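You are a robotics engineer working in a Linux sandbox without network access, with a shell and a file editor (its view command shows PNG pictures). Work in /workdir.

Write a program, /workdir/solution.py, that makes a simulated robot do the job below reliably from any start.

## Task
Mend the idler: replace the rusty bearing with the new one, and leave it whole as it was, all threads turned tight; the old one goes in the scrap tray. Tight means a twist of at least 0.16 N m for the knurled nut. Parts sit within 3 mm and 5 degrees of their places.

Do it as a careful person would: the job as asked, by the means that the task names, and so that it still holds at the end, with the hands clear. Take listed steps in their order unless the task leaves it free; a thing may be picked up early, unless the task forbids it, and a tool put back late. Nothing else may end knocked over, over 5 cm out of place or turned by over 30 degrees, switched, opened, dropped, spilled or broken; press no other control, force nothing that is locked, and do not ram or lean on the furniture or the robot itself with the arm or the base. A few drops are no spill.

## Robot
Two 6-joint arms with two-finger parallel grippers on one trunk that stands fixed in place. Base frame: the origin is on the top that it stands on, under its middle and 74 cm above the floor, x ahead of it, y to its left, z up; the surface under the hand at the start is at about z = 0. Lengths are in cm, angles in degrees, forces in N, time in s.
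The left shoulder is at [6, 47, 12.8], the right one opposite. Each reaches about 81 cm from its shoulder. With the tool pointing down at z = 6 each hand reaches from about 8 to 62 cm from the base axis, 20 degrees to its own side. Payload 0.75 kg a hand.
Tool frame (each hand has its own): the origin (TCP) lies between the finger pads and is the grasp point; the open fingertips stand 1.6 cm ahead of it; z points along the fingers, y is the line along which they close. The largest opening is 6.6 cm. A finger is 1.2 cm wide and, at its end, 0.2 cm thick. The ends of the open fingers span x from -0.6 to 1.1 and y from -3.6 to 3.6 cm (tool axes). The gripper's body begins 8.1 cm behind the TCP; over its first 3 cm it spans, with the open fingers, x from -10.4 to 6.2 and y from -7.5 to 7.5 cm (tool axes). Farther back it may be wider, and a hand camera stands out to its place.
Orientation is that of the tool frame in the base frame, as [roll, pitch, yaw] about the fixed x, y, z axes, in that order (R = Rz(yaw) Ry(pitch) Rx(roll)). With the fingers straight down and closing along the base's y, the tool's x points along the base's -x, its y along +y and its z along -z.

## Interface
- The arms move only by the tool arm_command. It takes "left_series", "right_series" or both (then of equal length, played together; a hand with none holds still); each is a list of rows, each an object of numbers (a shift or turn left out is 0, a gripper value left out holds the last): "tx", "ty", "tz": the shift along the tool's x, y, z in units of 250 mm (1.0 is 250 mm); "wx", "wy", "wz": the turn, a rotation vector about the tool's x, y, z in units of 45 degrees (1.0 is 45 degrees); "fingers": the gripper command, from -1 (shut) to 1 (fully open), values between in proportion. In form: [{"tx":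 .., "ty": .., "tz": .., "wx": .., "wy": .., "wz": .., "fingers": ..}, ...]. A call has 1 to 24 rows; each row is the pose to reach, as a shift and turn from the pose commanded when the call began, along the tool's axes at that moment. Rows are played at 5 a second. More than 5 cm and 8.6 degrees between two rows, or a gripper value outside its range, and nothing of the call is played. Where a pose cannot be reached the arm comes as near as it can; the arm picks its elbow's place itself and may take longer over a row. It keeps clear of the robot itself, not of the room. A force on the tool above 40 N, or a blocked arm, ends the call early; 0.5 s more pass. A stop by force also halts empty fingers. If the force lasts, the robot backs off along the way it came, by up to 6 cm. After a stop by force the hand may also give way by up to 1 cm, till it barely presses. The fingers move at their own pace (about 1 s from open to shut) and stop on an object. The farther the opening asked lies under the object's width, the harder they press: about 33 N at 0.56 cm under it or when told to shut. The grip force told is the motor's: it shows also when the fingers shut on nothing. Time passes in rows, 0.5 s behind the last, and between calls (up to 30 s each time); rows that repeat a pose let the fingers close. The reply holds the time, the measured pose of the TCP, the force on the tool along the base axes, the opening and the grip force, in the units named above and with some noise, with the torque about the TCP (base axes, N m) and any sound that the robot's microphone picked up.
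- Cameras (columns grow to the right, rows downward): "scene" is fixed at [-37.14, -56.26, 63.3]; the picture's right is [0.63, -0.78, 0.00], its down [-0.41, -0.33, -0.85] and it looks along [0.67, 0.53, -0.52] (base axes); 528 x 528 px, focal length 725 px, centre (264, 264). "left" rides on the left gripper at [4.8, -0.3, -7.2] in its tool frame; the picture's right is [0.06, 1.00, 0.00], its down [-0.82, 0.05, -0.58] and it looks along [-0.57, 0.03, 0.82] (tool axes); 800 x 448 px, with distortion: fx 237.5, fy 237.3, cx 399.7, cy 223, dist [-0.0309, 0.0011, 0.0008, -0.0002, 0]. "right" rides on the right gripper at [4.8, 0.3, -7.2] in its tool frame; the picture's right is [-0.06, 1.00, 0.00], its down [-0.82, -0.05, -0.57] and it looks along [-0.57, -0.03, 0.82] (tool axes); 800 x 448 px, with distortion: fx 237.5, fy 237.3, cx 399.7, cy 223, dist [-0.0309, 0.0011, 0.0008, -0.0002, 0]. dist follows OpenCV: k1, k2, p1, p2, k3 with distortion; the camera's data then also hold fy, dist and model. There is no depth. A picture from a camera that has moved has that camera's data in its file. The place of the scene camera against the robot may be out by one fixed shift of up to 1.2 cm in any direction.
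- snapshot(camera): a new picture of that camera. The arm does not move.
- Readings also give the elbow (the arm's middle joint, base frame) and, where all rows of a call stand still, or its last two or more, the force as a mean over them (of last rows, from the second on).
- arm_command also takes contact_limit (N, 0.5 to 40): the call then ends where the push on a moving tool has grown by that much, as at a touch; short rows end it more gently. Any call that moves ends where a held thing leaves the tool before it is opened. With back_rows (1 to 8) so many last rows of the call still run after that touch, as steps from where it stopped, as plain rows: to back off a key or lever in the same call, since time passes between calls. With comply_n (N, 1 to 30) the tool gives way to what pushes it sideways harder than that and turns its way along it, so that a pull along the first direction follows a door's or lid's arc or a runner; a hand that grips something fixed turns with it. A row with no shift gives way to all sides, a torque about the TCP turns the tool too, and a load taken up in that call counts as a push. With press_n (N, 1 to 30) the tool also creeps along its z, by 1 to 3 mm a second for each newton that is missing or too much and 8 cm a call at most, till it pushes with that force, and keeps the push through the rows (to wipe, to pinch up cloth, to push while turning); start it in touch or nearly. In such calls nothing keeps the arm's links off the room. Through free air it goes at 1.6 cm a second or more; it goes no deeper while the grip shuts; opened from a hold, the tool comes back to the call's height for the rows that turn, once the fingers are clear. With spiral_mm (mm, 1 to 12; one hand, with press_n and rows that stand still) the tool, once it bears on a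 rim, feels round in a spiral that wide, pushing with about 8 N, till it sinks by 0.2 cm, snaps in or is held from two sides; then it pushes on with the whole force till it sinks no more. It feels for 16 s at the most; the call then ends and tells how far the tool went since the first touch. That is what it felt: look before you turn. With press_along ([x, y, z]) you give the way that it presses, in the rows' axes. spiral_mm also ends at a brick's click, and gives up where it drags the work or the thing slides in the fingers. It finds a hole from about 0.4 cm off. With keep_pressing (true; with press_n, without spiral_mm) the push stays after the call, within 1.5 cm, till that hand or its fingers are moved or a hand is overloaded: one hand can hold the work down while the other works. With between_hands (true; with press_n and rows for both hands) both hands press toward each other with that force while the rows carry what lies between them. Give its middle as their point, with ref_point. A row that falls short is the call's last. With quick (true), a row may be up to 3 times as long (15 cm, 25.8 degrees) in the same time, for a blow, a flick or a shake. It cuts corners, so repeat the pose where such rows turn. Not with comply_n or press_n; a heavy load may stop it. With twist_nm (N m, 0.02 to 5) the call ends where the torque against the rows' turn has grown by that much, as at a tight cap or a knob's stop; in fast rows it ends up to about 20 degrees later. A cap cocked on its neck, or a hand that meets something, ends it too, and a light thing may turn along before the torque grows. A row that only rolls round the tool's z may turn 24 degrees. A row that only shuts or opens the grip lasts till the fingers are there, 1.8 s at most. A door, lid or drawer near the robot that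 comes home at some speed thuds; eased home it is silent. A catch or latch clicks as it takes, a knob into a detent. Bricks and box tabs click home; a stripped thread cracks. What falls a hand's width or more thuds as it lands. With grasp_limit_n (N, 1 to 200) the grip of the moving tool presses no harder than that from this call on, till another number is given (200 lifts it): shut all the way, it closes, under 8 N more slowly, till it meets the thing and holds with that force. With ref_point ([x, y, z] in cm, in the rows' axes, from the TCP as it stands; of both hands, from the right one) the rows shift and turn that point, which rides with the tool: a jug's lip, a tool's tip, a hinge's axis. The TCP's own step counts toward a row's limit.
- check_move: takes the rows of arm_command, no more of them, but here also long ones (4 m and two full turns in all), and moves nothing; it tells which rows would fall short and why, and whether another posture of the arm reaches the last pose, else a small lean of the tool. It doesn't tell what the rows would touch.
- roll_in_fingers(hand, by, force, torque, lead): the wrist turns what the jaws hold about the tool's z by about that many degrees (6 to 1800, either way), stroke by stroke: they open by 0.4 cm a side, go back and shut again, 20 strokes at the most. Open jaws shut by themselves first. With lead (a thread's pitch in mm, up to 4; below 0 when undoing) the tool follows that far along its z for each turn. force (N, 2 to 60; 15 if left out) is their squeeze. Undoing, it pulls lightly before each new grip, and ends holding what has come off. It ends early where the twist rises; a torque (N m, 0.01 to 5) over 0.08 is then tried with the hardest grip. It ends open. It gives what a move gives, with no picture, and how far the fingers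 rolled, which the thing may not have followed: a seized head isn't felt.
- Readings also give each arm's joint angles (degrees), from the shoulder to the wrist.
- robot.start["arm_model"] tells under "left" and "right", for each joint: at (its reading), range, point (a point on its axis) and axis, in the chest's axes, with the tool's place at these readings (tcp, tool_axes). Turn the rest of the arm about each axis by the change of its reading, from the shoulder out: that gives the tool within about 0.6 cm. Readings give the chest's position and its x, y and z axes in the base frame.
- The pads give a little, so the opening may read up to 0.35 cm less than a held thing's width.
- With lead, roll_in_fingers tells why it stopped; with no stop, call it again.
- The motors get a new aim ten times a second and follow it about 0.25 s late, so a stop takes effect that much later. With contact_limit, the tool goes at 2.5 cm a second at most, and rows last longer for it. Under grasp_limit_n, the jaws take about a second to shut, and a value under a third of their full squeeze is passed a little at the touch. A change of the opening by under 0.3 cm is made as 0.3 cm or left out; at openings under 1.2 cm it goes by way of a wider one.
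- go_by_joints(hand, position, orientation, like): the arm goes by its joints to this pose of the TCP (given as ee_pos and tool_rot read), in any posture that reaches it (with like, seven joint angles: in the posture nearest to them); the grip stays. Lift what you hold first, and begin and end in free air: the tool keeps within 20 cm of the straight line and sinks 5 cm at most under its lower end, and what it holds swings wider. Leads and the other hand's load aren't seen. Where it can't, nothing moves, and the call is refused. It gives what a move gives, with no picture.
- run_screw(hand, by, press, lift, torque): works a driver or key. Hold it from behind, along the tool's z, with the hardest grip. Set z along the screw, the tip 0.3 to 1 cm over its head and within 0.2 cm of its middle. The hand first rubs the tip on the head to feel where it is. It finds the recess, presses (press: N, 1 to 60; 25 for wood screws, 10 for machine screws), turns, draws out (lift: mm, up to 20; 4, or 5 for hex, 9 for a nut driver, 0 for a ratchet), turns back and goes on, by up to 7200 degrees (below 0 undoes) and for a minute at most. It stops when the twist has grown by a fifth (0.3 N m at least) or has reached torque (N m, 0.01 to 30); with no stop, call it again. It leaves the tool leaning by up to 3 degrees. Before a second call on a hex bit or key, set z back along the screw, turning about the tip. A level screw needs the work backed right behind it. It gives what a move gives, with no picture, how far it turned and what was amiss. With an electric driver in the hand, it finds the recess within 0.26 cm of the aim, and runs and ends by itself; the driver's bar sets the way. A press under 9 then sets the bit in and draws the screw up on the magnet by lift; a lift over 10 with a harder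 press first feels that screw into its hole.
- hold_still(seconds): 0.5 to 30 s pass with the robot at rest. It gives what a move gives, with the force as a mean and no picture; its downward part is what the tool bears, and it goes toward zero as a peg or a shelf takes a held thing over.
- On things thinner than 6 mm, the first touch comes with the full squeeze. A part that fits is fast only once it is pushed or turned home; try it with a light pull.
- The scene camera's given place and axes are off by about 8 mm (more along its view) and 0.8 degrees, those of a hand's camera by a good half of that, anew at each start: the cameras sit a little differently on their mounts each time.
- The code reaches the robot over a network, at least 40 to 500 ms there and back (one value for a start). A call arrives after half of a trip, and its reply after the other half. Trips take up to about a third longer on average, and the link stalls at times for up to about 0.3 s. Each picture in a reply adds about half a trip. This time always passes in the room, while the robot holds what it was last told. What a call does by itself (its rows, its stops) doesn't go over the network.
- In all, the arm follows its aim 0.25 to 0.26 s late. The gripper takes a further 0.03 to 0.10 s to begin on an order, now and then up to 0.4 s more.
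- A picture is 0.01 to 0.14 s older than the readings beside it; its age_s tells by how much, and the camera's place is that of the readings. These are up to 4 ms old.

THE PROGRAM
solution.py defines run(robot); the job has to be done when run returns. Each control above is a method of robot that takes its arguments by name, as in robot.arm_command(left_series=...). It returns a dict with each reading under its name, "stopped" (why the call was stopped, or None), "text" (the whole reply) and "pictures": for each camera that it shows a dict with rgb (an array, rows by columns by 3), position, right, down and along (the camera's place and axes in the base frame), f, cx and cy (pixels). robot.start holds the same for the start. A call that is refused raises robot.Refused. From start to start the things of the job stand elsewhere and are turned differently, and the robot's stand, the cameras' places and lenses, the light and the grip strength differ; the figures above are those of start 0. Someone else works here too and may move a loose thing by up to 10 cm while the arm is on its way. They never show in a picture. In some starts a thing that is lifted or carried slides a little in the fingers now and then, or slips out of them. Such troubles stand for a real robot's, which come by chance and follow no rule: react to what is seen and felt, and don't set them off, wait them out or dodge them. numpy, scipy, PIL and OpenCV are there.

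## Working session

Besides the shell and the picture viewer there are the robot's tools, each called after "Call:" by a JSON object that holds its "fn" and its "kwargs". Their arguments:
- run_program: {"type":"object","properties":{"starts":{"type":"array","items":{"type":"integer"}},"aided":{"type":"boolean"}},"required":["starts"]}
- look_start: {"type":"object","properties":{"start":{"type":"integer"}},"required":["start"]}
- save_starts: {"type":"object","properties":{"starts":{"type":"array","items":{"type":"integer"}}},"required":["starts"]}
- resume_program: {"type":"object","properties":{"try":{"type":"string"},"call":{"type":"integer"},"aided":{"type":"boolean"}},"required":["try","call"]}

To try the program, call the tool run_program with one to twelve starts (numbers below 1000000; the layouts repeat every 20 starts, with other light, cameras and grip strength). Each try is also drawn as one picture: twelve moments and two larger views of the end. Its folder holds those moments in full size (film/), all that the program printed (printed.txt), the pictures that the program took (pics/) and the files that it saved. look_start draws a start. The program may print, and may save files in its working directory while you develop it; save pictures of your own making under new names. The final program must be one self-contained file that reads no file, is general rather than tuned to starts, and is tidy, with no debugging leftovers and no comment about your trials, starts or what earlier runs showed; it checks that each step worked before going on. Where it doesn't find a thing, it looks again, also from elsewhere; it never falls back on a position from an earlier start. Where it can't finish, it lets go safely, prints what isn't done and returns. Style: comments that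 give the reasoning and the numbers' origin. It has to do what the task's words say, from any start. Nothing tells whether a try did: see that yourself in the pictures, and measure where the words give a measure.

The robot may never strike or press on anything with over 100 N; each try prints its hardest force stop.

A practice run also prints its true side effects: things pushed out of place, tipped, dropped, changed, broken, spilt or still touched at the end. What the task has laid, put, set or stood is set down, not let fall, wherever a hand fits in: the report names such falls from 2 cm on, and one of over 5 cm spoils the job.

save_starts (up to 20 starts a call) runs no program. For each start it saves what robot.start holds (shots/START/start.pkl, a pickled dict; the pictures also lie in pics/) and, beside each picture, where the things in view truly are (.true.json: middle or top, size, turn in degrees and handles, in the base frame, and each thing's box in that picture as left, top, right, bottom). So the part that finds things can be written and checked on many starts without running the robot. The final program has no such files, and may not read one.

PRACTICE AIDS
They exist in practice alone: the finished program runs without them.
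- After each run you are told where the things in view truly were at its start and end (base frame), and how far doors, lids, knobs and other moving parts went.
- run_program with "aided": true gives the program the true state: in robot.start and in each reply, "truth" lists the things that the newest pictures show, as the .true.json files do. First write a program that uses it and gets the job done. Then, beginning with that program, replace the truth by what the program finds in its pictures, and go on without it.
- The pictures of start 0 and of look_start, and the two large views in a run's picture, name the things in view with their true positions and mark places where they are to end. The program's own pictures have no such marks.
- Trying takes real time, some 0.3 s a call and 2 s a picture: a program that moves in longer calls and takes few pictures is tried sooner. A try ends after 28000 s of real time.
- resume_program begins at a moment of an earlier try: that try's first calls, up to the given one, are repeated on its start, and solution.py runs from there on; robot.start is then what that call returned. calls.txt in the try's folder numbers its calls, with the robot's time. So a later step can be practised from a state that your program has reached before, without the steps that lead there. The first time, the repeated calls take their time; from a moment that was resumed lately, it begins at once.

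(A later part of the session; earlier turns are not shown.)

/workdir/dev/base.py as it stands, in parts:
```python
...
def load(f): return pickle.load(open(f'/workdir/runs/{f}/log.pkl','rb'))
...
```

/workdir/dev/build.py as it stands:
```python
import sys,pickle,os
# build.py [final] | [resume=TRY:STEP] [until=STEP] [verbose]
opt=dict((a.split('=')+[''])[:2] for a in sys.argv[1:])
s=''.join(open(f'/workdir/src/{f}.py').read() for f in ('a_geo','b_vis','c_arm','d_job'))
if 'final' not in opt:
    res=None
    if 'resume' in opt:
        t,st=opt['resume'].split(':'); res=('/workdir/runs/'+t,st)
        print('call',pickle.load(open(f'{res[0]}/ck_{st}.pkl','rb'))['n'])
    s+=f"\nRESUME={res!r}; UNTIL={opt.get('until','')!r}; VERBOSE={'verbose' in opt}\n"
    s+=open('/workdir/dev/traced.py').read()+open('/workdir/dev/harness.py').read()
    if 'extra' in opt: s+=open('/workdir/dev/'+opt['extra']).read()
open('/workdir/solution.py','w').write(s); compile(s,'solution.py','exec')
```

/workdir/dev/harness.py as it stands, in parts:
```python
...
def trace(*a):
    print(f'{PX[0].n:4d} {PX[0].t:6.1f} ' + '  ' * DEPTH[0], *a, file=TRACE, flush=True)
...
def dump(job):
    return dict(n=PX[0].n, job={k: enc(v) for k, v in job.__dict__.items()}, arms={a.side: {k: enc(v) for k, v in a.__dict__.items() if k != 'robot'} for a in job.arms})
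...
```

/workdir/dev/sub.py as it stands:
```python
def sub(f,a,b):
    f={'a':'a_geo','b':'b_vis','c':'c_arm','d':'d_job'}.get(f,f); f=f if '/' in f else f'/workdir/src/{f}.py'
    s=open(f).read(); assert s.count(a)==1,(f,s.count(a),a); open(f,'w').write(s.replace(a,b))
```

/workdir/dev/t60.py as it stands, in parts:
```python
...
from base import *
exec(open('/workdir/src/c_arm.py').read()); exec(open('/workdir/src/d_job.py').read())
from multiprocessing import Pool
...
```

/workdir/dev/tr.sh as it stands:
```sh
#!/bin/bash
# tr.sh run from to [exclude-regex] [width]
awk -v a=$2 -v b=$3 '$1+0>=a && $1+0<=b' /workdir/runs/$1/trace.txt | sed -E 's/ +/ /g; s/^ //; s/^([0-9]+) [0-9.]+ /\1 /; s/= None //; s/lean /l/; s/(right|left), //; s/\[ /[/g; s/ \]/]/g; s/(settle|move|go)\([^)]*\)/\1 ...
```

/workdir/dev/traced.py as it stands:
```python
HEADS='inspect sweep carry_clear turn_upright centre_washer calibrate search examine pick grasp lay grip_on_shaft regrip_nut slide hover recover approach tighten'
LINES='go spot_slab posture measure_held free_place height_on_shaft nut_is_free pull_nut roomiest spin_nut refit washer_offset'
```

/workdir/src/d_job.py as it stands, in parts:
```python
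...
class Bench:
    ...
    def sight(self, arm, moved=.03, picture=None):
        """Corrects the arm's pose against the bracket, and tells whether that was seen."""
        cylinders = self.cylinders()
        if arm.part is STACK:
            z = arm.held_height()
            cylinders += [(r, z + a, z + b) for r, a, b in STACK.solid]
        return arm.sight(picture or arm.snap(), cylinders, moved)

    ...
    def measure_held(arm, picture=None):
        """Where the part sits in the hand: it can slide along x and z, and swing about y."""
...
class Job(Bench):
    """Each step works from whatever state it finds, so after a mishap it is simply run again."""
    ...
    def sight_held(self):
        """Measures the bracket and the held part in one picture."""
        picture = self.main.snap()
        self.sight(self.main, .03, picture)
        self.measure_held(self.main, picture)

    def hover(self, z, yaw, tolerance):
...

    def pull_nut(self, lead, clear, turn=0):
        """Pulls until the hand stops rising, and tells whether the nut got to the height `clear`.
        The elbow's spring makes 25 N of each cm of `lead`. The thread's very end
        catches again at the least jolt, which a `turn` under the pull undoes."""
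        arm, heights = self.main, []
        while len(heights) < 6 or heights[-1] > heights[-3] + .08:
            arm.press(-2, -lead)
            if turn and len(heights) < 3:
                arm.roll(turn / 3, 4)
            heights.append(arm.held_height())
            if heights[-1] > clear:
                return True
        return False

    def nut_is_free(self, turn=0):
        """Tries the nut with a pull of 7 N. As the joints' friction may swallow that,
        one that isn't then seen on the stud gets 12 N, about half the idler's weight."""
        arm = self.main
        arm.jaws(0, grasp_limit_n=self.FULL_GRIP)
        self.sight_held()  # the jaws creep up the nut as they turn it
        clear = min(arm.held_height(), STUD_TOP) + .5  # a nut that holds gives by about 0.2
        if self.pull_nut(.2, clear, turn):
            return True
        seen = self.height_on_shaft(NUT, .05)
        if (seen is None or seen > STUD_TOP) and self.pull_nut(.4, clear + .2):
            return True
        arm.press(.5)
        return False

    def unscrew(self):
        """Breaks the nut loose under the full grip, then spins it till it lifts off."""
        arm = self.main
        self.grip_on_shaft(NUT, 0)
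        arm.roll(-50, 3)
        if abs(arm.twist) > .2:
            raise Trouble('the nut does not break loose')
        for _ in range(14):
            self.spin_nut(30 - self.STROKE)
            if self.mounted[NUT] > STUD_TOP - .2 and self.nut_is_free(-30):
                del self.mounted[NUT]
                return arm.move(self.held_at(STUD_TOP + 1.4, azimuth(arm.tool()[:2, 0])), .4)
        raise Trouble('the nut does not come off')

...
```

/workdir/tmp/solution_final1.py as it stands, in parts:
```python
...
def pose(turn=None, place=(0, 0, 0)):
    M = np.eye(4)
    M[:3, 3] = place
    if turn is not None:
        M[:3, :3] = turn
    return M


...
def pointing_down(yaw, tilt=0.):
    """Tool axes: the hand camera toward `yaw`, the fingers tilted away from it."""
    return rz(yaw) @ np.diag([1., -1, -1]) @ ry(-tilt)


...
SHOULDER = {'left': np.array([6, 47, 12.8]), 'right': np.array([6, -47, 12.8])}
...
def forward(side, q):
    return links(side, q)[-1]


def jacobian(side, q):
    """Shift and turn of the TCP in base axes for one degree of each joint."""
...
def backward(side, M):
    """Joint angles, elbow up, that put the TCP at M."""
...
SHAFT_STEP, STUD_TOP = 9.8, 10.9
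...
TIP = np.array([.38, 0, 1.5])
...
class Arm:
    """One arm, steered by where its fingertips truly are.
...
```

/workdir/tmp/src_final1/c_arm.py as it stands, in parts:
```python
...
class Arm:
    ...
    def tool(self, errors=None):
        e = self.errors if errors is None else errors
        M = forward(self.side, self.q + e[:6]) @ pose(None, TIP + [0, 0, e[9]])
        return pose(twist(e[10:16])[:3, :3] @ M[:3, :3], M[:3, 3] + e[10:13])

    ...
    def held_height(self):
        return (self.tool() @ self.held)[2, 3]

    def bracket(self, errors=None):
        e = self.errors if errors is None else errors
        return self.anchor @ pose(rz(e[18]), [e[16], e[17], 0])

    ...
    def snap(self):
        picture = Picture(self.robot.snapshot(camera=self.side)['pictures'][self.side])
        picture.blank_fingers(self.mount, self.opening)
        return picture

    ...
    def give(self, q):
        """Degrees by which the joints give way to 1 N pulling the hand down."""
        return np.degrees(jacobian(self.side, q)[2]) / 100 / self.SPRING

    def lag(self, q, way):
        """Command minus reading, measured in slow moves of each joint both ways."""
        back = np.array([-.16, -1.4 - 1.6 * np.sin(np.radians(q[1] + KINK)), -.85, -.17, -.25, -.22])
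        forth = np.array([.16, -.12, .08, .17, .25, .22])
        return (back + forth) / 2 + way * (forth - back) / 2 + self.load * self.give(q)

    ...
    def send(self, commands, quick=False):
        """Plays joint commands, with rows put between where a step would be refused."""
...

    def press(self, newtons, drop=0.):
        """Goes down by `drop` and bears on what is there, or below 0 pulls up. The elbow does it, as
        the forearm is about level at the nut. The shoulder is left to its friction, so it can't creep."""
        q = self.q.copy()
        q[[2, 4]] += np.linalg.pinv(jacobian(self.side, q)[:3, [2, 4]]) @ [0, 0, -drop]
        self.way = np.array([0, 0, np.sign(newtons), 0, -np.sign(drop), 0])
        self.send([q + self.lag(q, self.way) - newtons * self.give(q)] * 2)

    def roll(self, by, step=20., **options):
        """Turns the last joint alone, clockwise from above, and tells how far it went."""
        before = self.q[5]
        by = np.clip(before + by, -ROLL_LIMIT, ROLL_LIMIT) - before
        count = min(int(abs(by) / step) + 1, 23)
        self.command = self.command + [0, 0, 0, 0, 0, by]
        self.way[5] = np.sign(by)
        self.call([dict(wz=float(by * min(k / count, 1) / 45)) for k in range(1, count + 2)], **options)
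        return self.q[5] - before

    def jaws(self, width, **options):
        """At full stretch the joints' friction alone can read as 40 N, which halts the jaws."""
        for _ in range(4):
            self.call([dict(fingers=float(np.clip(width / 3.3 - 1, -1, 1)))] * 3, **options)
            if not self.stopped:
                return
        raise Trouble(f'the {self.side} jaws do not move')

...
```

```bash
cd /workdir && cat > dev/t71.py <<'E'
import glob,pickle,re,sys,numpy as np
sys.path.insert(0,'/workdir/tmp'); from solution_final1 import *
np.set_printoptions(precision=2,suppress=True,linewidth=200)
def tau(c):
    J=jacobian(c['side'],c['q']); return np.degrees(J[:3]).T@np.array(c['F'])/100+J[3:].T@np.array(c['M'])
rows=[]
for r in sorted(glob.glob('/workdir/runs/*')):
    k=int(r.split('/')[-1][:3])
    if k<int(sys.argv[1]): continue
    try: L=pickle.load(open(r+'/log.pkl','rb')); T=open(r+'/trace.txt').read().split('\n')
    except Exception: continue
    C={c['n']:c for c in L['calls']}
    last=None
    for l in T:
        m=re.match(r'\s*(\d+) .*roll\((-?\d+\.?\d*), (20|15)',l)
        if m: last=int(m[1])
        m=re.match(r'\s*(\d+) .*nut_is_free\((.*?)\) = (\w+)',l)
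        if m and last:
            n=int(m[1]); cs=[C[i] for i in range(last+1,n+1) if i in C]
            P=np.array([(forward(c['side'],c['q'])@pose(None,TIP+[0,0,.6]))[:3,3] for c in cs])
            rows.append((r.split('/')[-1],m[2],m[3],P-P[0],np.array([tau(c) for c in cs]),np.array([c['qc']-c['q'] for c in cs])))
pickle.dump(rows,open('/workdir/tmp/pulls.pkl','wb'))
S=Arm.SPRING
for res in ('False','True'):
    X=[x for x in rows if x[2]==res]
    sl=slice(1,-1) if res=='False' else slice(1,None)
    t=np.array([np.median(x[4][sl],0) for x in X]); off=np.array([np.median(x[5][sl]+x[4][sl]/S,0) for x in X]); sd=np.array([np.std(x[5][sl]+x[4][sl]/S,0) for x in X])
    print(res,len(X),'tau elbow pct',np.percentile(t[:,2],[0,5,25,50,75,95,100]))
    print('  offset mean',off.mean(0),'sd between',off.std(0),'sd within',np.median(sd,0))
    y=np.array([norm(x[3][:,:2],axis=1).max() if res=='False' else x[3][-1,2]/len(x[3]) for x in X])
    print('  corr of drift/rate with offset',[round(np.corrcoef(off[:,j],y)[0,1],2) for j in range(6)],'with tau',[round(np.corrcoef(t[:,j],y)[0,1],2) for j in range(6)])
    o=np.argsort(-y if res=='False' else y)
    for i in list(o[:8])+list(o[-3:]): print('   ',X[i][0],X[i][1],round(y[i],2),'tau',t[i,[1,2,4]],'off',off[i,[1,2,4]],X[i][4][:,2][:12])
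E
python3 dev/t71.py 47
```

```text
False 202 tau elbow pct [-0.12  2.4   5.99  7.4   8.34  9.76 10.46]
  offset mean [ 0.04 -0.23  0.45  0.7   3.56  0.05] sd between [0.36 0.45 0.55 1.06 1.6  0.17] sd within [0.26 0.13 0.21 0.54 0.5  0.15]
  corr of drift/rate with offset [np.float64(-0.04), np.float64(0.05), np.float64(0.07), np.float64(-0.13), np.float64(-0.01), np.float64(-0.14)] with tau [np.float64(-0.03), np.float64(0.02), np.float64(-0.04), np.float64(-0.16), np.float64(-0.04), np.float64(-0.07)]
    066_start428 -30 1.72 tau [5.02 7.31 1.54] off [0.01 0.43 3.09] [1.76 7.19 5.5  7.29 5.73 7.32 6.93 7.23 6.22 7.33 9.14 8.3 ]
    062_start220 -30 0.79 tau [5.91 5.27 0.56] off [-0.03 -0.07  1.67] [ 0.78  3.22  7.99  4.46  6.97  8.84  6.06  4.84  5.27  4.77 -5.9 ]
    050_start194 -30 0.69 tau [5.27 7.59 1.2 ] off [0.17 0.51 2.6 ] [ 4.38  8.51  5.73  7.45  8.11  6.91  7.83  7.28  7.59  7.7  -3.54]
    053_start214  0.63 tau [5.01 7.39 1.22] off [0.06 0.54 2.49] [-3.57  6.84  7.06  7.97  7.73  6.17  7.95 -0.57]
    066_start565 -30 0.59 tau [5.1  2.32 0.58] off [-1.19  2.15 -1.12] [-0.19  8.46 10.26 10.11 -4.63  1.39 -1.8   7.64  2.32 -1.79  5.43 -1.76]
    053_start200 -30 0.59 tau [6.87 7.73 1.98] off [0.12 0.73 3.5 ] [ 0.31  8.5   7.46  8.77  7.44  8.55  7.61  8.71  7.31  7.73 -3.55]
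    062_start227  0.52 tau [5.07 7.37 0.93] off [0.24 0.55 1.94] [-3.64  7.17  7.52  5.02  7.21  7.88  7.7  -3.9 ]
    066_start545 -30 0.51 tau [9.68 7.85 3.62] off [-0.21  1.43  5.76] [-4.14  4.93  8.21  2.23  9.88  9.47  9.51  6.84  7.85  8.46  8.61  7.98]
    061_start361  0.0 tau [5.95 6.29 1.55] off [-0.06  0.2   3.15] [-0.93  6.26  6.48  6.28  6.3   6.24  6.33 -1.42]
    062_start235  0.0 tau [5.14 5.01 1.01] off [-0.25 -0.13  2.31] [-0.94  5.69  5.16  5.06  4.86  4.96  4.94 -4.74]
    048_start195  0.0 tau [4.76 6.45 2.48] off [-0.83  0.25  3.75] [-3.19  7.76  7.32  7.23  5.36  5.66  5.67 -6.58]
True 148 tau elbow pct [-1.87  0.99  2.37  2.9   3.55  4.77  8.86]
  offset mean [-0.03 -0.95 -0.09  0.51  1.39  0.05] sd between [0.27 0.32 0.38 0.8  1.06 0.19] sd within [0.28 0.12 0.24 0.58 0.79 0.17]
  corr of drift/rate with offset [np.float64(-0.08), np.float64(-0.22), np.float64(0.51), np.float64(-0.23), np.float64(-0.29), np.float64(-0.31)] with tau [np.float64(-0.1), np.float64(-0.26), np.float64(-0.29), np.float64(-0.3), np.float64(-0.22), np.float64(-0.31)]
    053_start199 -30 0.05 tau [2.47 2.32 0.3 ] off [-0.85 -0.67  1.04] [1.23 2.3  1.42 2.34 1.59 2.3  2.26 2.48 2.54 2.54 2.42]
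    047_start168 -30 0.06 tau [2.39 3.59 1.12] off [-0.91 -0.34  1.76] [0.83 2.9  1.89 2.43 5.35 3.68 5.73 4.82 3.59 2.9 ]
    047_start171 -30 0.06 tau [2.45 2.23 0.86] off [-1.33 -0.72  1.36] [-0.69  2.44  3.78  2.93  4.41  1.24  4.74  1.74  0.48  2.02  2.  ]
    048_start195 -30 0.06 tau [3.11 4.16 1.69] off [-1.16 -0.26  2.55] [0.81 4.53 6.34 5.6  3.8  3.5  5.43 2.69 2.62]
    047_start174 -30 0.06 tau [4.04 6.91 2.19] off [-0.37  0.37  3.25] [2.59 9.71 5.55 6.91 8.92 8.81 5.05 3.09]
    062_start229 -30 0.06 tau [2.01 3.79 1.24] off [-0.69 -0.28  2.35] [0.94 3.43 3.13 4.09 1.56 4.87 4.02 3.95 3.63]
    047_start168 -30 0.06 tau [2.32 2.79 0.59] off [-0.97 -0.51  0.89] [2.87 2.92 1.7  2.88 1.58 2.71 2.54 3.36 3.  ]
    050_start180 -30 0.07 tau [2.3  2.59 0.66] off [-0.8  -0.53  1.5 ] [2.48 1.62 3.55 3.05 0.65 2.59 2.52 3.12]
    064_start465 -30 0.21 tau [4.44 2.64 0.3 ] off [-1.13  0.7   0.3 ] [ 4.81  7.63 -2.36]
    064_start425 -30 0.25 tau [2.57 2.47 1.37] off [-1.61  1.45  1.31] [1.83 3.35 1.59]
    066_start565 -30 0.27 tau [ 0.98  0.05 -0.56] off [-1.81  0.89 -1.78] [-3.79  3.01 -2.92]
```

```bash
cd /workdir && python3 - <<'E'
exec(open('/workdir/dev/sub.py').read())
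s=open('src/d_job.py').read()
old=s[s.index('    def pull_nut(self'):s.index('    def unscrew(self):')]
sub('d',old,'''    def nut_is_free(self, turn=0):
        """Pulls with 7 N until the hand stops rising: a nut that holds gives by 0.2 at most.
        The hand is kept over the shaft, or it would creep aside and drag the lightened bracket.
        The thread's very end catches again at the least jolt, which a `turn` under the pull undoes."""
        arm = self.main
        arm.jaws(0, grasp_limit_n=self.FULL_GRIP)
        heights = [arm.held_height()]
        while len(heights) < 7 or heights[-1] > heights[-3] + .08:
            arm.press(-2, -.2, (arm.bracket() - arm.tool() @ arm.held)[:2, 3])
            if turn and len(heights) < 4:
                arm.roll(turn / 3, 4)
            heights.append(arm.held_height())
            if heights[-1] > heights[0] + .5:
                return True
        # It may be the joints' friction that has stopped the hand, with the nut already off.
        if self.sight_held() and arm.held_height() > STUD_TOP + .15:
            return True
        arm.press(.5, max(arm.held_height() - STUD_TOP, 0))
        return False

''')
sub('d','''        """Measures the bracket and the held part in one picture."""
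        picture = self.main.snap()
        self.sight(self.main, .03, picture)
        self.measure_held(self.main, picture)
''','''        """Measures the bracket and the held part in one picture, and tells whether both were seen."""
        picture = self.main.snap()
        return all([self.sight(self.main, .03, picture), self.measure_held(self.main, picture)])
''')
s=open('src/c_arm.py').read()
old=s[s.index('    def press(self'):s.index('    def roll(self')]
sub('c',old,'''    def press(self, newtons, drop=0., aside=(0, 0)):
        """Goes down by `drop` and bears on what is there, or below 0 pulls up. The elbow does it, as
        the forearm is about level at the nut. The shoulder is left to its friction, so it can't creep."""
        q = self.q.copy()
        q[[2, 4]] += np.linalg.pinv(jacobian(self.side, q)[:3, [2, 4]]) @ [*aside, -drop]
        self.way = np.array([0, 0, np.sign(newtons), 0, np.sign(q[4] - self.q[4]), 0])
        self.send([q + self.lag(q, self.way) - newtons * self.give(q)] * 2)

''')
E
python3 - <<'E'
import sys; sys.path.insert(0,'/workdir/tmp'); from solution_final1 import *
np.set_printoptions(precision=2,suppress=True)
for p in ([41,4.7,13],[23.5,17.2,13],[5.5,20.3,13]):
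    q=backward('left',pose(pointing_down(130),p)); Ji=np.linalg.pinv(jacobian('left',q)[:3,[2,4]])
    out=np.r_[np.array(p[:2])-SHOULDER['left'][:2],0]; out/=norm(out)
    print(q, 'up .2', Ji@[0,0,.2], 'out .2', Ji@(out*.2))
E
sed -i 's/nut_is_free pull_nut roomiest/nut_is_free sight_held roomiest/' dev/traced.py && python3 dev/build.py until=nutoff verbose
```

```text
[-50.39  43.64  41.42   0.    94.93  -0.39] up .2 [-0.38  0.33] out .2 [-0.   -0.57]
[-59.58   0.46 108.55   0.    70.99  -9.58] up .2 [-0.4  0.6] out .2 [-0.   -0.57]
[-91.07 -13.94 124.16   0.    69.78 -41.07] up .2 [-0.41  0.62] out .2 [-0.   -0.57]
```

Call:
{"fn": "run_program", "kwargs": {"starts": [428,220,194,200,199,366,565,545,585,447,448,229], "aided": true}}

```text
start 428: the program ran to its end; ended at 412 s after 245 calls; force stops 0; side effects: none; picture: runs/067_start428/film.png
truly, at the start (base frame, cm): idler bracket middle [23.5, 17.2, 5.5], turned -132.0 degrees; new bearing middle [32.3, 39.9, 1.5], turned 58.0 degrees; step pulley middle [23.5, 17.2, 6.4], turned -132.0 degrees; flanged bush middle [23.5, 17.2, 8.4], turned -132.0 degrees; end washer middle [23.5, 17.2, 9.9], turned -132.0 degrees; knurled nut middle [23.5, 17.2, 10.9], turned -132.0 degrees; scrap top [28.0, -22.1, 0.4], turned -114.0 degrees; spares board middle [31.3, 35.6, 0.8], turned -99.0 degrees; pulley leaflet middle [49.6, 12.8, 13.3], turned -92.0 degrees; scrap tray middle [28.0, -22.1, 1.3], turned -114.0 degrees
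truly, at the end (base frame, cm): idler bracket middle [23.3, 17.2, 5.5], turned -134.0 degrees; new bearing middle [32.3, 39.9, 1.5], turned 58.0 degrees; step pulley middle [23.3, 17.2, 6.4], turned -134.0 degrees; flanged bush middle [23.3, 17.2, 8.4], turned -134.0 degrees; end washer middle [23.3, 17.2, 9.9], turned -134.0 degrees; knurled nut middle [6.2, 18.5, 0.8], turned -21.0 degrees; scrap top [28.0, -22.1, 0.4], turned -114.0 degrees; spares board middle [31.3, 35.6, 0.8], turned -99.0 degrees; scrap tray middle [28.0, -22.1, 1.3], turned -114.0 degrees; pulley leaflet middle [49.6, 12.8, 13.3], turned -92.0 degrees
survey@0 nutoff@34 [115: the nut slipped out of the left hand] DONE 245 412.2 left wall 786 cpu 7

start 220: the program ran to its end; ended at 255 s after 139 calls; force stops 0; side effects: none; picture: runs/067_start220/film.png
truly, at the start (base frame, cm): idler bracket middle [22.5, -7.5, 5.5], turned -139.0 degrees; new bearing middle [33.2, 19.4, 1.1], turned -25.0 degrees; step pulley middle [22.5, -7.5, 6.4], turned -139.0 degrees; flanged bush middle [22.5, -7.5, 8.4], turned -139.0 degrees; end washer middle [22.5, -7.5, 9.9], turned -139.0 degrees; knurled nut middle [22.5, -7.5, 10.9], turned -139.0 degrees; scrap top [28.3, -32.2, 0.4], turned -126.0 degrees; scrap tray middle [28.3, -32.2, 1.3], turned -126.0 degrees; spares board middle [28.1, 24.3, 0.8], turned -98.0 degrees; pulley leaflet middle [48.4, -5.3, 13.3], turned -92.0 degrees
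truly, at the end (base frame, cm): idler bracket middle [22.4, -7.5, 5.5], turned -138.0 degrees; new bearing middle [33.2, 19.4, 1.1], turned -25.0 degrees; step pulley middle [22.4, -7.5, 6.4], turned -138.0 degrees; flanged bush middle [22.4, -7.5, 8.4], turned -138.0 degrees; end washer middle [22.4, -7.5, 9.9], turned -138.0 degrees; knurled nut middle [9.4, -18.8, 0.8], turned 115.0 degrees; scrap top [28.3, -32.2, 0.4], turned -126.0 degrees; scrap tray middle [28.3, -32.2, 1.3], turned -126.0 degrees; spares board middle [28.1, 24.3, 0.8], turned -98.0 degrees; pulley leaflet middle [48.4, -5.3, 13.3], turned -92.0 degrees
survey@0 nutoff@32 DONE 139 255.1 right wall 575 cpu 4

start 194: the program ran to its end; ended at 270 s after 139 calls; force stops 0; side effects: none; picture: runs/067_start194/film.png
truly, at the start (base frame, cm): idler bracket middle [12.7, 17.8, 5.5], turned -93.0 degrees; new bearing middle [26.8, 27.8, 1.5], turned 9.0 degrees; step pulley middle [12.7, 17.8, 6.4], turned -93.0 degrees; end washer middle [12.7, 17.8, 9.9], turned -93.0 degrees; knurled nut middle [12.7, 17.8, 10.9], turned -93.0 degrees; scrap top [16.7, -29.8, 0.4], turned -92.0 degrees; spares board middle [26.6, 35.3, 0.8], turned -117.0 degrees; scrap tray middle [16.7, -29.8, 1.3], turned -92.0 degrees
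truly, at the end (base frame, cm): idler bracket middle [12.8, 18.0, 5.5], turned -90.0 degrees; new bearing middle [26.8, 27.8, 1.5], turned 9.0 degrees; step pulley middle [12.8, 18.0, 6.4], turned -90.0 degrees; knurled nut middle [0.3, 19.9, 0.8], turned 99.0 degrees; scrap top [16.7, -29.8, 0.4], turned -92.0 degrees; spares board middle [26.6, 35.3, 0.8], turned -117.0 degrees; scrap tray middle [16.7, -29.8, 1.3], turned -92.0 degrees; pulley leaflet middle [37.4, -5.7, 13.3], turned -93.0 degrees
survey@0 nutoff@33 DONE 139 269.6 left wall 597 cpu 4

start 200: the program ran to its end; ended at 260 s after 130 calls; force stops 0; side effects: none; picture: runs/067_start200/film.png
truly, at the start (base frame, cm): idler bracket middle [22.5, -7.5, 5.5], turned -139.0 degrees; new bearing middle [33.2, 19.4, 1.1], turned -25.0 degrees; step pulley middle [22.5, -7.5, 6.4], turned -139.0 degrees; flanged bush middle [22.5, -7.5, 8.4], turned -139.0 degrees; end washer middle [22.5, -7.5, 9.9], turned -139.0 degrees; knurled nut middle [22.5, -7.5, 10.9], turned -139.0 degrees; scrap top [28.3, -32.3, 0.4], turned -126.0 degrees; scrap tray middle [28.3, -32.3, 1.3], turned -126.0 degrees; pulley leaflet middle [48.4, -5.3, 13.3], turned -92.0 degrees; spares board middle [28.1, 24.3, 0.8], turned -98.0 degrees
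truly, at the end (base frame, cm): idler bracket middle [22.5, -7.5, 5.5], turned -139.0 degrees; new bearing middle [33.2, 19.4, 1.1], turned -25.0 degrees; step pulley middle [22.5, -7.5, 6.4], turned -139.0 degrees; flanged bush middle [22.5, -7.5, 8.4], turned -139.0 degrees; end washer middle [22.5, -7.5, 9.9], turned -139.0 degrees; knurled nut middle [9.4, -18.9, 0.8], turned 114.0 degrees; scrap top [28.3, -32.3, 0.4], turned -126.0 degrees; scrap tray middle [28.3, -32.3, 1.3], turned -126.0 degrees; spares board middle [28.1, 24.3, 0.8], turned -98.0 degrees; pulley leaflet middle [48.4, -5.3, 13.3], turned -92.0 degrees
survey@0 nutoff@32 DONE 130 259.5 right wall 577 cpu 4

start 199: the program ran to its end; ended at 266 s after 146 calls; force stops 0; side effects: none; picture: runs/067_start199/film.png
truly, at the start (base frame, cm): idler bracket middle [32.6, 11.2, 5.5], turned -132.0 degrees; new bearing middle [33.8, 39.5, 1.5], turned -139.0 degrees; step pulley middle [32.6, 11.2, 6.4], turned -132.0 degrees; flanged bush middle [32.6, 11.2, 8.4], turned -132.0 degrees; end washer middle [32.6, 11.2, 9.9], turned -132.0 degrees; knurled nut middle [32.6, 11.2, 10.9], turned -132.0 degrees; scrap top [34.6, -28.9, 0.4], turned -60.0 degrees; pulley leaflet middle [54.4, 9.8, 13.3], turned -90.0 degrees; spares board middle [31.9, 36.9, 0.8], turned -104.0 degrees; scrap tray middle [34.6, -28.9, 1.3], turned -60.0 degrees
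truly, at the end (base frame, cm): idler bracket middle [32.6, 11.3, 5.5], turned -131.0 degrees; new bearing middle [33.8, 39.5, 1.5], turned -139.0 degrees; step pulley middle [32.6, 11.3, 6.4], turned -131.0 degrees; flanged bush middle [32.6, 11.3, 8.4], turned -131.0 degrees; end washer middle [32.6, 11.3, 9.9], turned -131.0 degrees; knurled nut middle [18.4, 20.6, 0.8], turned 83.0 degrees; scrap top [34.6, -28.9, 0.4], turned -60.0 degrees; spares board middle [31.9, 36.9, 0.8], turned -104.0 degrees; scrap tray middle [34.6, -28.9, 1.3], turned -60.0 degrees; pulley leaflet middle [54.4, 9.8, 13.3], turned -90.0 degrees
survey@0 nutoff@34 DONE 146 266.1 left wall 572 cpu 4

start 366: the program ran to its end; ended at 257 s after 139 calls; force stops 0; side effects: none; picture: runs/067_start366/film.png
truly, at the start (base frame, cm): idler bracket middle [23.3, 1.7, 5.5], turned -159.0 degrees; new bearing middle [34.4, 37.9, 1.5], turned -13.0 degrees; step pulley middle [23.3, 1.7, 6.4], turned -159.0 degrees; end washer middle [23.3, 1.7, 9.9], turned -159.0 degrees; knurled nut middle [23.3, 1.7, 10.9], turned -159.0 degrees; scrap top [29.8, -23.5, 0.4], turned -92.0 degrees; pulley leaflet middle [49.3, -1.4, 13.3], turned -89.0 degrees; scrap tray middle [29.8, -23.5, 1.3], turned -92.0 degrees; spares board middle [30.0, 36.5, 0.8], turned -91.0 degrees
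truly, at the end (base frame, cm): idler bracket middle [23.3, 1.7, 5.5], turned -159.0 degrees; new bearing middle [34.4, 37.9, 1.5], turned -13.0 degrees; step pulley middle [23.3, 1.7, 6.4], turned -159.0 degrees; end washer middle [23.3, 1.7, 9.9], turned -159.0 degrees; knurled nut middle [27.6, 18.2, 0.8], turned 92.0 degrees; scrap top [29.8, -23.5, 0.4], turned -92.0 degrees; spares board middle [30.0, 36.5, 0.8], turned -91.0 degrees; pulley leaflet middle [49.3, -1.4, 13.3], turned -89.0 degrees; scrap tray middle [29.8, -23.5, 1.3], turned -92.0 degrees
survey@0 nutoff@33 DONE 139 256.6 left wall 559 cpu 4

start 565: the program ran to its end; ended at 290 s after 164 calls; force stops 0; side effects: none; picture: runs/067_start565/film.png
truly, at the start (base frame, cm): idler bracket middle [41.0, 4.7, 5.5], turned -57.0 degrees; new bearing middle [38.3, 35.3, 1.5], turned -165.0 degrees; step pulley middle [41.0, 4.7, 6.4], turned -57.0 degrees; flanged bush middle [41.0, 4.7, 8.4], turned -57.0 degrees; end washer middle [41.0, 4.7, 9.9], turned -57.0 degrees; knurled nut middle [41.0, 4.7, 10.9], turned -57.0 degrees; scrap top [42.2, -27.1, 0.4], turned -122.0 degrees; scrap tray middle [42.2, -27.1, 1.3], turned -122.0 degrees; pulley leaflet middle [62.3, 1.2, 13.3], turned -87.0 degrees; spares board middle [38.6, 37.6, 0.8], turned -123.0 degrees
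truly, at the end (base frame, cm): idler bracket middle [41.0, 4.7, 5.5], turned -57.0 degrees; new bearing middle [38.3, 35.3, 1.5], turned -165.0 degrees; step pulley middle [41.0, 4.7, 6.4], turned -57.0 degrees; flanged bush middle [41.0, 4.7, 8.4], turned -57.0 degrees; end washer middle [41.0, 4.7, 9.9], turned -57.0 degrees; knurled nut middle [30.9, 18.0, 0.8], turned 167.0 degrees; scrap top [42.2, -27.1, 0.4], turned -122.0 degrees; spares board middle [38.6, 37.6, 0.8], turned -123.0 degrees; scrap tray middle [42.2, -27.1, 1.3], turned -122.0 degrees; pulley leaflet middle [62.3, 1.2, 13.3], turned -87.0 degrees
survey@0 nutoff@34 [103: the nut slipped out of the left hand] DONE 164 289.6 left wall 584 cpu 4

start 545: the program ran to its end; ended at 309 s after 183 calls; force stops 0; side effects: none; picture: runs/067_start545/film.png
truly, at the start (base frame, cm): idler bracket middle [41.0, 4.7, 5.5], turned -57.0 degrees; new bearing middle [38.3, 35.3, 1.5], turned -165.0 degrees; step pulley middle [41.0, 4.7, 6.4], turned -57.0 degrees; flanged bush middle [41.0, 4.7, 8.4], turned -57.0 degrees; end washer middle [41.0, 4.7, 9.9], turned -57.0 degrees; knurled nut middle [41.0, 4.7, 10.9], turned -57.0 degrees; scrap top [42.2, -27.1, 0.4], turned -122.0 degrees; scrap tray middle [42.2, -27.1, 1.3], turned -122.0 degrees; pulley leaflet middle [62.3, 1.2, 13.3], turned -87.0 degrees; spares board middle [38.6, 37.6, 0.8], turned -123.0 degrees
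truly, at the end (base frame, cm): idler bracket middle [41.0, 4.7, 5.5], turned -57.0 degrees; new bearing middle [38.3, 35.3, 1.5], turned -165.0 degrees; step pulley middle [41.0, 4.7, 6.4], turned -57.0 degrees; flanged bush middle [41.0, 4.7, 8.4], turned -57.0 degrees; end washer middle [41.0, 4.7, 9.9], turned -57.0 degrees; knurled nut middle [30.8, 18.2, 0.8], turned -121.0 degrees; scrap top [42.2, -27.1, 0.4], turned -122.0 degrees; spares board middle [38.6, 37.6, 0.8], turned -123.0 degrees; scrap tray middle [42.2, -27.1, 1.3], turned -122.0 degrees; pulley leaflet middle [62.3, 1.2, 13.3], turned -87.0 degrees
survey@0 nutoff@34 [100: the nut slipped out of the left hand] DONE 183 308.6 left wall 625 cpu 4

start 585: the program ran to its end; ended at 319 s after 164 calls; force stops 0; side effects: none; picture: runs/067_start585/film.png
truly, at the start (base frame, cm): idler bracket middle [41.0, 4.7, 5.5], turned -57.0 degrees; new bearing middle [38.3, 35.3, 1.5], turned -165.0 degrees; step pulley middle [41.0, 4.7, 6.4], turned -57.0 degrees; flanged bush middle [41.0, 4.7, 8.4], turned -57.0 degrees; end washer middle [41.0, 4.7, 9.9], turned -57.0 degrees; knurled nut middle [41.0, 4.7, 10.9], turned -57.0 degrees; scrap top [42.2, -27.1, 0.4], turned -122.0 degrees; scrap tray middle [42.2, -27.1, 1.3], turned -122.0 degrees; pulley leaflet middle [62.3, 1.2, 13.3], turned -87.0 degrees; spares board middle [38.6, 37.6, 0.8], turned -123.0 degrees
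truly, at the end (base frame, cm): idler bracket middle [40.9, 4.7, 5.5], turned -58.0 degrees; new bearing middle [38.3, 35.3, 1.5], turned -165.0 degrees; step pulley middle [40.9, 4.7, 6.4], turned -58.0 degrees; flanged bush middle [40.9, 4.7, 8.4], turned -58.0 degrees; end washer middle [40.9, 4.7, 9.9], turned -58.0 degrees; knurled nut middle [36.7, 21.0, 0.8], turned 69.0 degrees; scrap top [42.2, -27.1, 0.4], turned -122.0 degrees; spares board middle [38.6, 37.6, 0.8], turned -123.0 degrees; scrap tray middle [42.2, -27.1, 1.3], turned -122.0 degrees; pulley leaflet middle [62.3, 1.2, 13.3], turned -87.0 degrees
survey@0 nutoff@34 DONE 164 318.4 left wall 667 cpu 4

start 447: the program ran to its end; ended at 253 s after 136 calls; force stops 0; side effects: none; picture: runs/067_start447/film.png
truly, at the start (base frame, cm): idler bracket middle [5.5, 20.3, 5.5], turned -63.0 degrees; new bearing middle [26.2, 31.4, 1.1], turned 180.0 degrees; step pulley middle [5.5, 20.3, 6.4], turned -63.0 degrees; end washer middle [5.5, 20.3, 9.9], turned -63.0 degrees; knurled nut middle [5.5, 20.3, 10.9], turned -63.0 degrees; scrap top [25.5, -21.4, 0.4], turned -65.0 degrees; spares board middle [24.5, 39.2, 0.8], turned -69.0 degrees; scrap tray middle [25.5, -21.4, 1.3], turned -65.0 degrees
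truly, at the end (base frame, cm): idler bracket middle [5.4, 20.4, 5.5], turned -65.0 degrees; new bearing middle [26.2, 31.4, 1.1], turned 180.0 degrees; step pulley middle [5.4, 20.4, 6.4], turned -65.0 degrees; end washer middle [5.4, 20.4, 9.9], turned -65.0 degrees; knurled nut middle [22.0, 15.8, 0.8], turned -168.0 degrees; scrap top [25.5, -21.4, 0.4], turned -65.0 degrees; spares board middle [24.5, 39.2, 0.8], turned -69.0 degrees; pulley leaflet middle [46.7, 4.0, 13.3], turned -88.0 degrees; scrap tray middle [25.5, -21.4, 1.3], turned -65.0 degrees
survey@0 nutoff@33 DONE 136 253.2 left wall 565 cpu 4

start 448: the program ran to its end; ended at 252 s after 130 calls; force stops 0; side effects: none; picture: runs/067_start448/film.png
truly, at the start (base frame, cm): idler bracket middle [23.5, 17.2, 5.5], turned -132.0 degrees; new bearing middle [32.3, 39.9, 1.5], turned 58.0 degrees; step pulley middle [23.5, 17.2, 6.4], turned -132.0 degrees; flanged bush middle [23.5, 17.2, 8.4], turned -132.0 degrees; end washer middle [23.5, 17.2, 9.9], turned -132.0 degrees; knurled nut middle [23.5, 17.2, 10.9], turned -132.0 degrees; scrap top [28.0, -22.1, 0.4], turned -114.0 degrees; pulley leaflet middle [49.6, 12.8, 13.3], turned -92.0 degrees; scrap tray middle [28.0, -22.1, 1.3], turned -114.0 degrees; spares board middle [31.3, 35.6, 0.8], turned -99.0 degrees
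truly, at the end (base frame, cm): idler bracket middle [23.5, 17.2, 5.5], turned -132.0 degrees; new bearing middle [32.3, 39.9, 1.5], turned 58.0 degrees; step pulley middle [23.5, 17.2, 6.4], turned -132.0 degrees; flanged bush middle [23.5, 17.2, 8.4], turned -132.0 degrees; end washer middle [23.5, 17.2, 9.9], turned -132.0 degrees; knurled nut middle [6.3, 18.5, 0.8], turned 90.0 degrees; scrap top [28.0, -22.1, 0.4], turned -114.0 degrees; spares board middle [31.3, 35.6, 0.8], turned -99.0 degrees; scrap tray middle [28.0, -22.1, 1.3], turned -114.0 degrees; pulley leaflet middle [49.6, 12.8, 13.3], turned -92.0 degrees
survey@0 nutoff@34 DONE 130 251.2 left wall 549 cpu 4

start 229: the program ran to its end; ended at 254 s after 126 calls; force stops 0; side effects: none; picture: runs/067_start229/film.png
truly, at the start (base frame, cm): idler bracket middle [27.1, 15.8, 5.5], turned -76.0 degrees; new bearing middle [26.1, 34.3, 1.1], turned 41.0 degrees; step pulley middle [27.1, 15.8, 6.4], turned -76.0 degrees; flanged bush middle [27.1, 15.8, 8.4], turned -76.0 degrees; end washer middle [27.1, 15.8, 9.9], turned -76.0 degrees; knurled nut middle [27.1, 15.8, 10.9], turned -76.0 degrees; scrap top [25.8, -20.1, 0.4], turned -112.0 degrees; pulley leaflet middle [47.0, 11.0, 13.3], turned -93.0 degrees; scrap tray middle [25.8, -20.1, 1.3], turned -112.0 degrees; spares board middle [28.0, 42.4, 0.8], turned -87.0 degrees
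truly, at the end (base frame, cm): idler bracket middle [27.1, 15.8, 5.5], turned -75.0 degrees; new bearing middle [26.1, 34.3, 1.1], turned 41.0 degrees; step pulley middle [27.1, 15.8, 6.4], turned -75.0 degrees; flanged bush middle [27.1, 15.8, 8.4], turned -75.0 degrees; end washer middle [27.1, 15.8, 9.9], turned -75.0 degrees; knurled nut middle [10.1, 18.2, 0.8], turned 98.0 degrees; scrap top [25.8, -20.1, 0.4], turned -112.0 degrees; spares board middle [28.0, 42.4, 0.8], turned -87.0 degrees; scrap tray middle [25.8, -20.1, 1.3], turned -112.0 degrees; pulley leaflet middle [47.0, 11.0, 13.3], turned -93.0 degrees
survey@0 nutoff@34 DONE 126 253.9 left wall 548 cpu 4
```

```bash
cd /workdir && X="TRUE (step|fl|end|sp|scrap|new)| roll\(-10|sighted|free_place|roomiest"; dev/tr.sh 067_start428 104 116 "$X" 130; echo; dev/tr.sh 067_start565 97 109 "$X" 130; echo; dev/tr.sh 067_start545 94 106 "$X" 130; echo; grep -hE "sight_held" runs/067*/trace.txt | sed -E 's/.*= (\w+).*part/\1/' | tr '\n' ';'; python3 dev/t70.py 67 | cut -c1-170 | head -12
```

```text
104 height_on_shaft(nut, 0.05) = 10.77 tip [0.35 -0.13 11.41] l0.2 q5 166 open 4.49 Mz -0.02 
105 settle tip [0.15 -0.27 11.42] l0.5 q5 166 open 4.49 Mz -0.03 
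106 grip(nut, [24.13 17.85 10.77]/0.0, 18) = True tip [0.14 -0.26 11.42] l0.6 q5 166 open 2.54 Mz -0.01 part [-0.07 -0.07 10.77]/0
106 < regrip_nut tip [0.14 -0.26 11.42] l0.6 q5 166 open 2.54 Mz -0.01 part [-0.07 -0.07 10.77]/0.5 
107 . tip [0.14 -0.26 11.42] l0.6 q5 166 open 2.54 Mz -0.02 part [-0.07 -0.07 10.77]/0.5 F [-3.7 7.7 -7.]
108 . tip [-0.13 -0.36 11.55] l0.8 q5 -135 open 2.52 Mz -0.04 part [-0.08 -0.1 10.9]/0.9 F [-3. 5.3 -0.8]
108 roll(-302, 20) = -301.66 tip [-0.13 -0.36 11.55] l0.8 q5 -135 open 2.52 Mz -0.04 part [-0.08 -0.1 10.9]/0.9 
108 spin_nut(-302) = True tip [-0.13 -0.36 11.55] l0.8 q5 -135 open 2.52 Mz -0.04 part [-0.08 -0.1 10.9]/0.9 
109 . tip [-0.13 -0.36 11.55] l0.8 q5 -136 open 2.48 Mz -0.01 part [-0.08 -0.1 10.9]/1.0 F [-2.25 5.59 -0.49]
110 . tip [-0.16 -0.41 11.8] l1.0 q5 -136 open 2.48 Mz 0.01 part [-0.12 -0.14 11.14]/1.1 F [-4.3 5.3 -6.9]
111 . tip [-0.03 -0.39 11.93] l1.0 q5 -145 open 2.48 Mz -0.10 part [-0.03 -0.12 11.27]/1.1 F [-2.9 4.7 -3.8]
112 . tip [-0.07 -0.34 12.12] l1.4 q5 -145 open 2.48 Mz -0.01 part [-0.08 -0.07 11.47]/1.4 F [-4. 4.9 -7.5]
113 . tip [0.01 -0.33 12.14] l1.4 q5 -155 open 2.48 Mz -0.05 part [-0.05 -0.06 11.49]/1.4 F [-3.3 5. -4.7]
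113 nut_is_free(-30) = True tip [0.01 -0.33 12.14] l1.4 q5 -155 open 2.48 Mz -0.05 part [-0.05 -0.06 11.49]/1.4 
114 . tip [0.1 -0.25 12.87] l0.5 q5 -157 open 2.48 Mz 0.02 part [0.06 0.03 12.22]/0.3 F [0. 2.2 -8.8]
114 move tip [0.1 -0.25 12.87] l0.5 q5 -157 open 2.48 Mz 0.02 part [0.06 0.03 12.22]/0.3 
115 TROUBLE the nut slipped out of the left hand
115 STOPPED stopped in row 9 (left hand): the held thing left the tool; the commanded pose is now the measured one F [1.4, -4.8, 1

97 roll(303.33) = 302.68 tip [0.28 -0.14 11.03] l1.3 q5 165 open 4.51 Mz 0.02 
98 TRUE knurled nut [41.0, 4.7, 11.4] 0 14.0
98 height_on_shaft(nut, 0.05) = 10.60 tip [0.29 -0.14 11.02] l1.3 q5 165 open 4.51 Mz 0.02 
100 settle tip [0.32 -0.28 11.34] l1.2 q5 165 open 4.51 Mz 0.04 
101 grip(nut, [42.05 4.39 10.6]/0.0, 18) = True tip [0.34 -0.35 11.46] l1.2 q5 165 open 2.62 Mz 0.03 part [-0.05 -0.07 10.6]/0.8 
101 < regrip_nut tip [0.34 -0.35 11.46] l1.2 q5 165 open 2.62 Mz 0.03 part [-0.05 -0.07 10.6]/0.8 
102 . tip [0.25 -0.35 11.7] l1.4 q5 165 open 2.62 Mz 0.01 part [-0.14 -0.07 10.85]/0.8 F [-19.6 21.6 -17.9]
103 TROUBLE the nut slipped out of the left hand
103 STOPPED stopped in row 4 (left hand): the held thing left the tool; the commanded pose is now the measured one F [-2.7, 3.2, -
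106 move tip [0.77 -0.16 14.99] l3.5 q5 136 open 4.65 Mz 0.00 
108 go tip [-2.4 3.68 13.39] l2.7 q5 -1 open 4.65 Mz -0.01 
109 TRUE knurled nut [41.0, 4.7, 11.4] 0 16.0

94 settle tip [-0.09 -0.37 11.18] l0.4 q5 -136 open 4.51 Mz 0.02 
95 roll(302.25) = 302.03 tip [0.16 -0.17 11.14] l0.4 q5 166 open 4.51 Mz 0.07 
96 TRUE knurled nut [41.0, 4.7, 11.3] 0 85.0
96 height_on_shaft(nut, 0.05) = 10.49 tip [0.15 -0.18 11.15] l0.4 q5 166 open 4.51 Mz 0.07 
97 settle tip [0.24 -0.2 11.18] l0.4 q5 166 open 4.51 Mz -0.01 
98 grip(nut, [42.05 4.37 10.49]/0.0, 18) = True tip [0.24 -0.27 11.37] l0.5 q5 166 open 2.63 Mz -0.02 part [-0.03 -0.04 10.49]/0.5
98 < regrip_nut tip [0.24 -0.27 11.37] l0.5 q5 166 open 2.63 Mz -0.02 part [-0.03 -0.04 10.49]/0.5 
99 . tip [0.24 -0.25 11.77] l0.5 q5 166 open 2.60 Mz 0.04 part [-0.03 -0.02 10.89]/0.5 F [14.2 -15.9 8.6]
100 TROUBLE the nut slipped out of the left hand
100 STOPPED stopped in row 6 (left hand): the held thing left the tool; the commanded pose is now the measured one F [9.6, -11.7, 
103 move tip [0.37 0.14 14.76] l3.2 q5 83 open 4.70 Mz 0.05 
104 go tip [-1.87 2.79 13.66] l3.4 q5 -1 open 4.70 Mz 0.00 
105 TRUE knurled nut [41.0, 4.7, 11.3] 0 124.0
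106 height_on_shaft(nut, 0.20) = 10.51 tip [-1.78 2.81 13.63] l3.5 q5 -1 open 4.70 Mz 0.00 

True [-0.06  0.16 10.69]/0.6 ;True [-0.08  0.1  10.65]/1.2 ;True [-0.05 -0.05 10.74]/0.6 ;True [-0.05 -0.06 10.73]/0.3 ;True [-0.03  0.08 10.68]/0.9 ;True [-0.11  0.04 10.71]/1.0 ;True [-0.04  0.09 10.69]/1.0 ;True [-0.07  0.07 10.72]/0.1 ;True [-0.11  0.1  10.65]/0.2 ;True [-0.06  0.04 10.79]/1.0 ;turn -30 holds 10 free 12
 holds: max rise pct [0.06 0.13 0.16 0.16] sideways [0.18 0.23 0.32 0.34]
    067_start220 87 [0.   0.01 0.02 0.03 0.03 0.04 0.06 0.07 0.07 0.07 0.06] [0.   0.04 0.08 0.13 0.21 0.23 0.34 0.34 0.34 0.34 0.34]
    067_start194 119 [0.   0.01 0.01 0.02 0.01 0.01 0.   0.01 0.01 0.01 0.  ] [0.   0.02 0.02 0.02 0.16 0.16 0.22 0.22 0.22 0.22 0.21]
    067_start545 33 [0.   0.01 0.05 0.11 0.09 0.09 0.13 0.13 0.13 0.12 0.11] [0.   0.03 0.07 0.07 0.1  0.1  0.17 0.17 0.17 0.17 0.17]
    067_start200 87 [0.   0.02 0.02 0.04 0.03 0.04 0.04 0.05 0.05 0.05 0.04] [0.   0.01 0.05 0.07 0.14 0.14 0.19 0.19 0.19 0.19 0.19]
 free: calls [0 0 0 1 0 7 0 3 0 1]
    067_start229 102 [ 0.   -0.    0.01  0.01  0.02  0.03  0.21  0.47  0.58] 0.11
    067_start194 118 [0.   0.14 0.19 0.35 0.44 0.69 0.71] 0.09
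    067_start220 87 [0.   0.12 0.17 0.32 0.41 0.67 0.68] 0.31
    067_start565 24 [ 0.   -0.   -0.    0.13  0.37  0.63  1.5 ] 0.16
    067_start199 81 [0.   0.38 0.38 0.63 0.76] 0.15
```

```bash
cd /workdir && cat > dev/x_stall.py <<'E'

# practice only: the hand "stalls" once the free nut has risen a little
_press, _free = Arm.press, Job.nut_is_free
STALL = dict(left=2, on=False, z0=None, hit=False)
def press(self, newtons, drop=0., aside=(0, 0)):
    if STALL['on'] and drop < 0:
        if STALL['z0'] is None: STALL['z0'] = self.held_height()
        if self.held_height() > STALL['z0'] + .17:
            STALL['hit'] = True
            self.way[2] = 0
            return self.send([self.q + self.lag(self.q, self.way)])
        drop = -.12
    return _press(self, newtons, drop, aside)
def free(self, turn=0):
    STALL.update(on=STALL['left'] > 0, z0=None, hit=False)
    r = _free(self, turn)
    if STALL['hit']:
        STALL['left'] -= 1; print(f'[stall {self.main.held_height():.2f} true {PX[0].truth["knurled nut"]["centre"][2]-.8:.1f} -> {r}]', end=' ')
    STALL['on'] = False
    return r
Arm.press, Job.nut_is_free = press, free
E
python3 dev/build.py until=nutoff verbose extra=x_stall.py
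```

```text
(no output)
```

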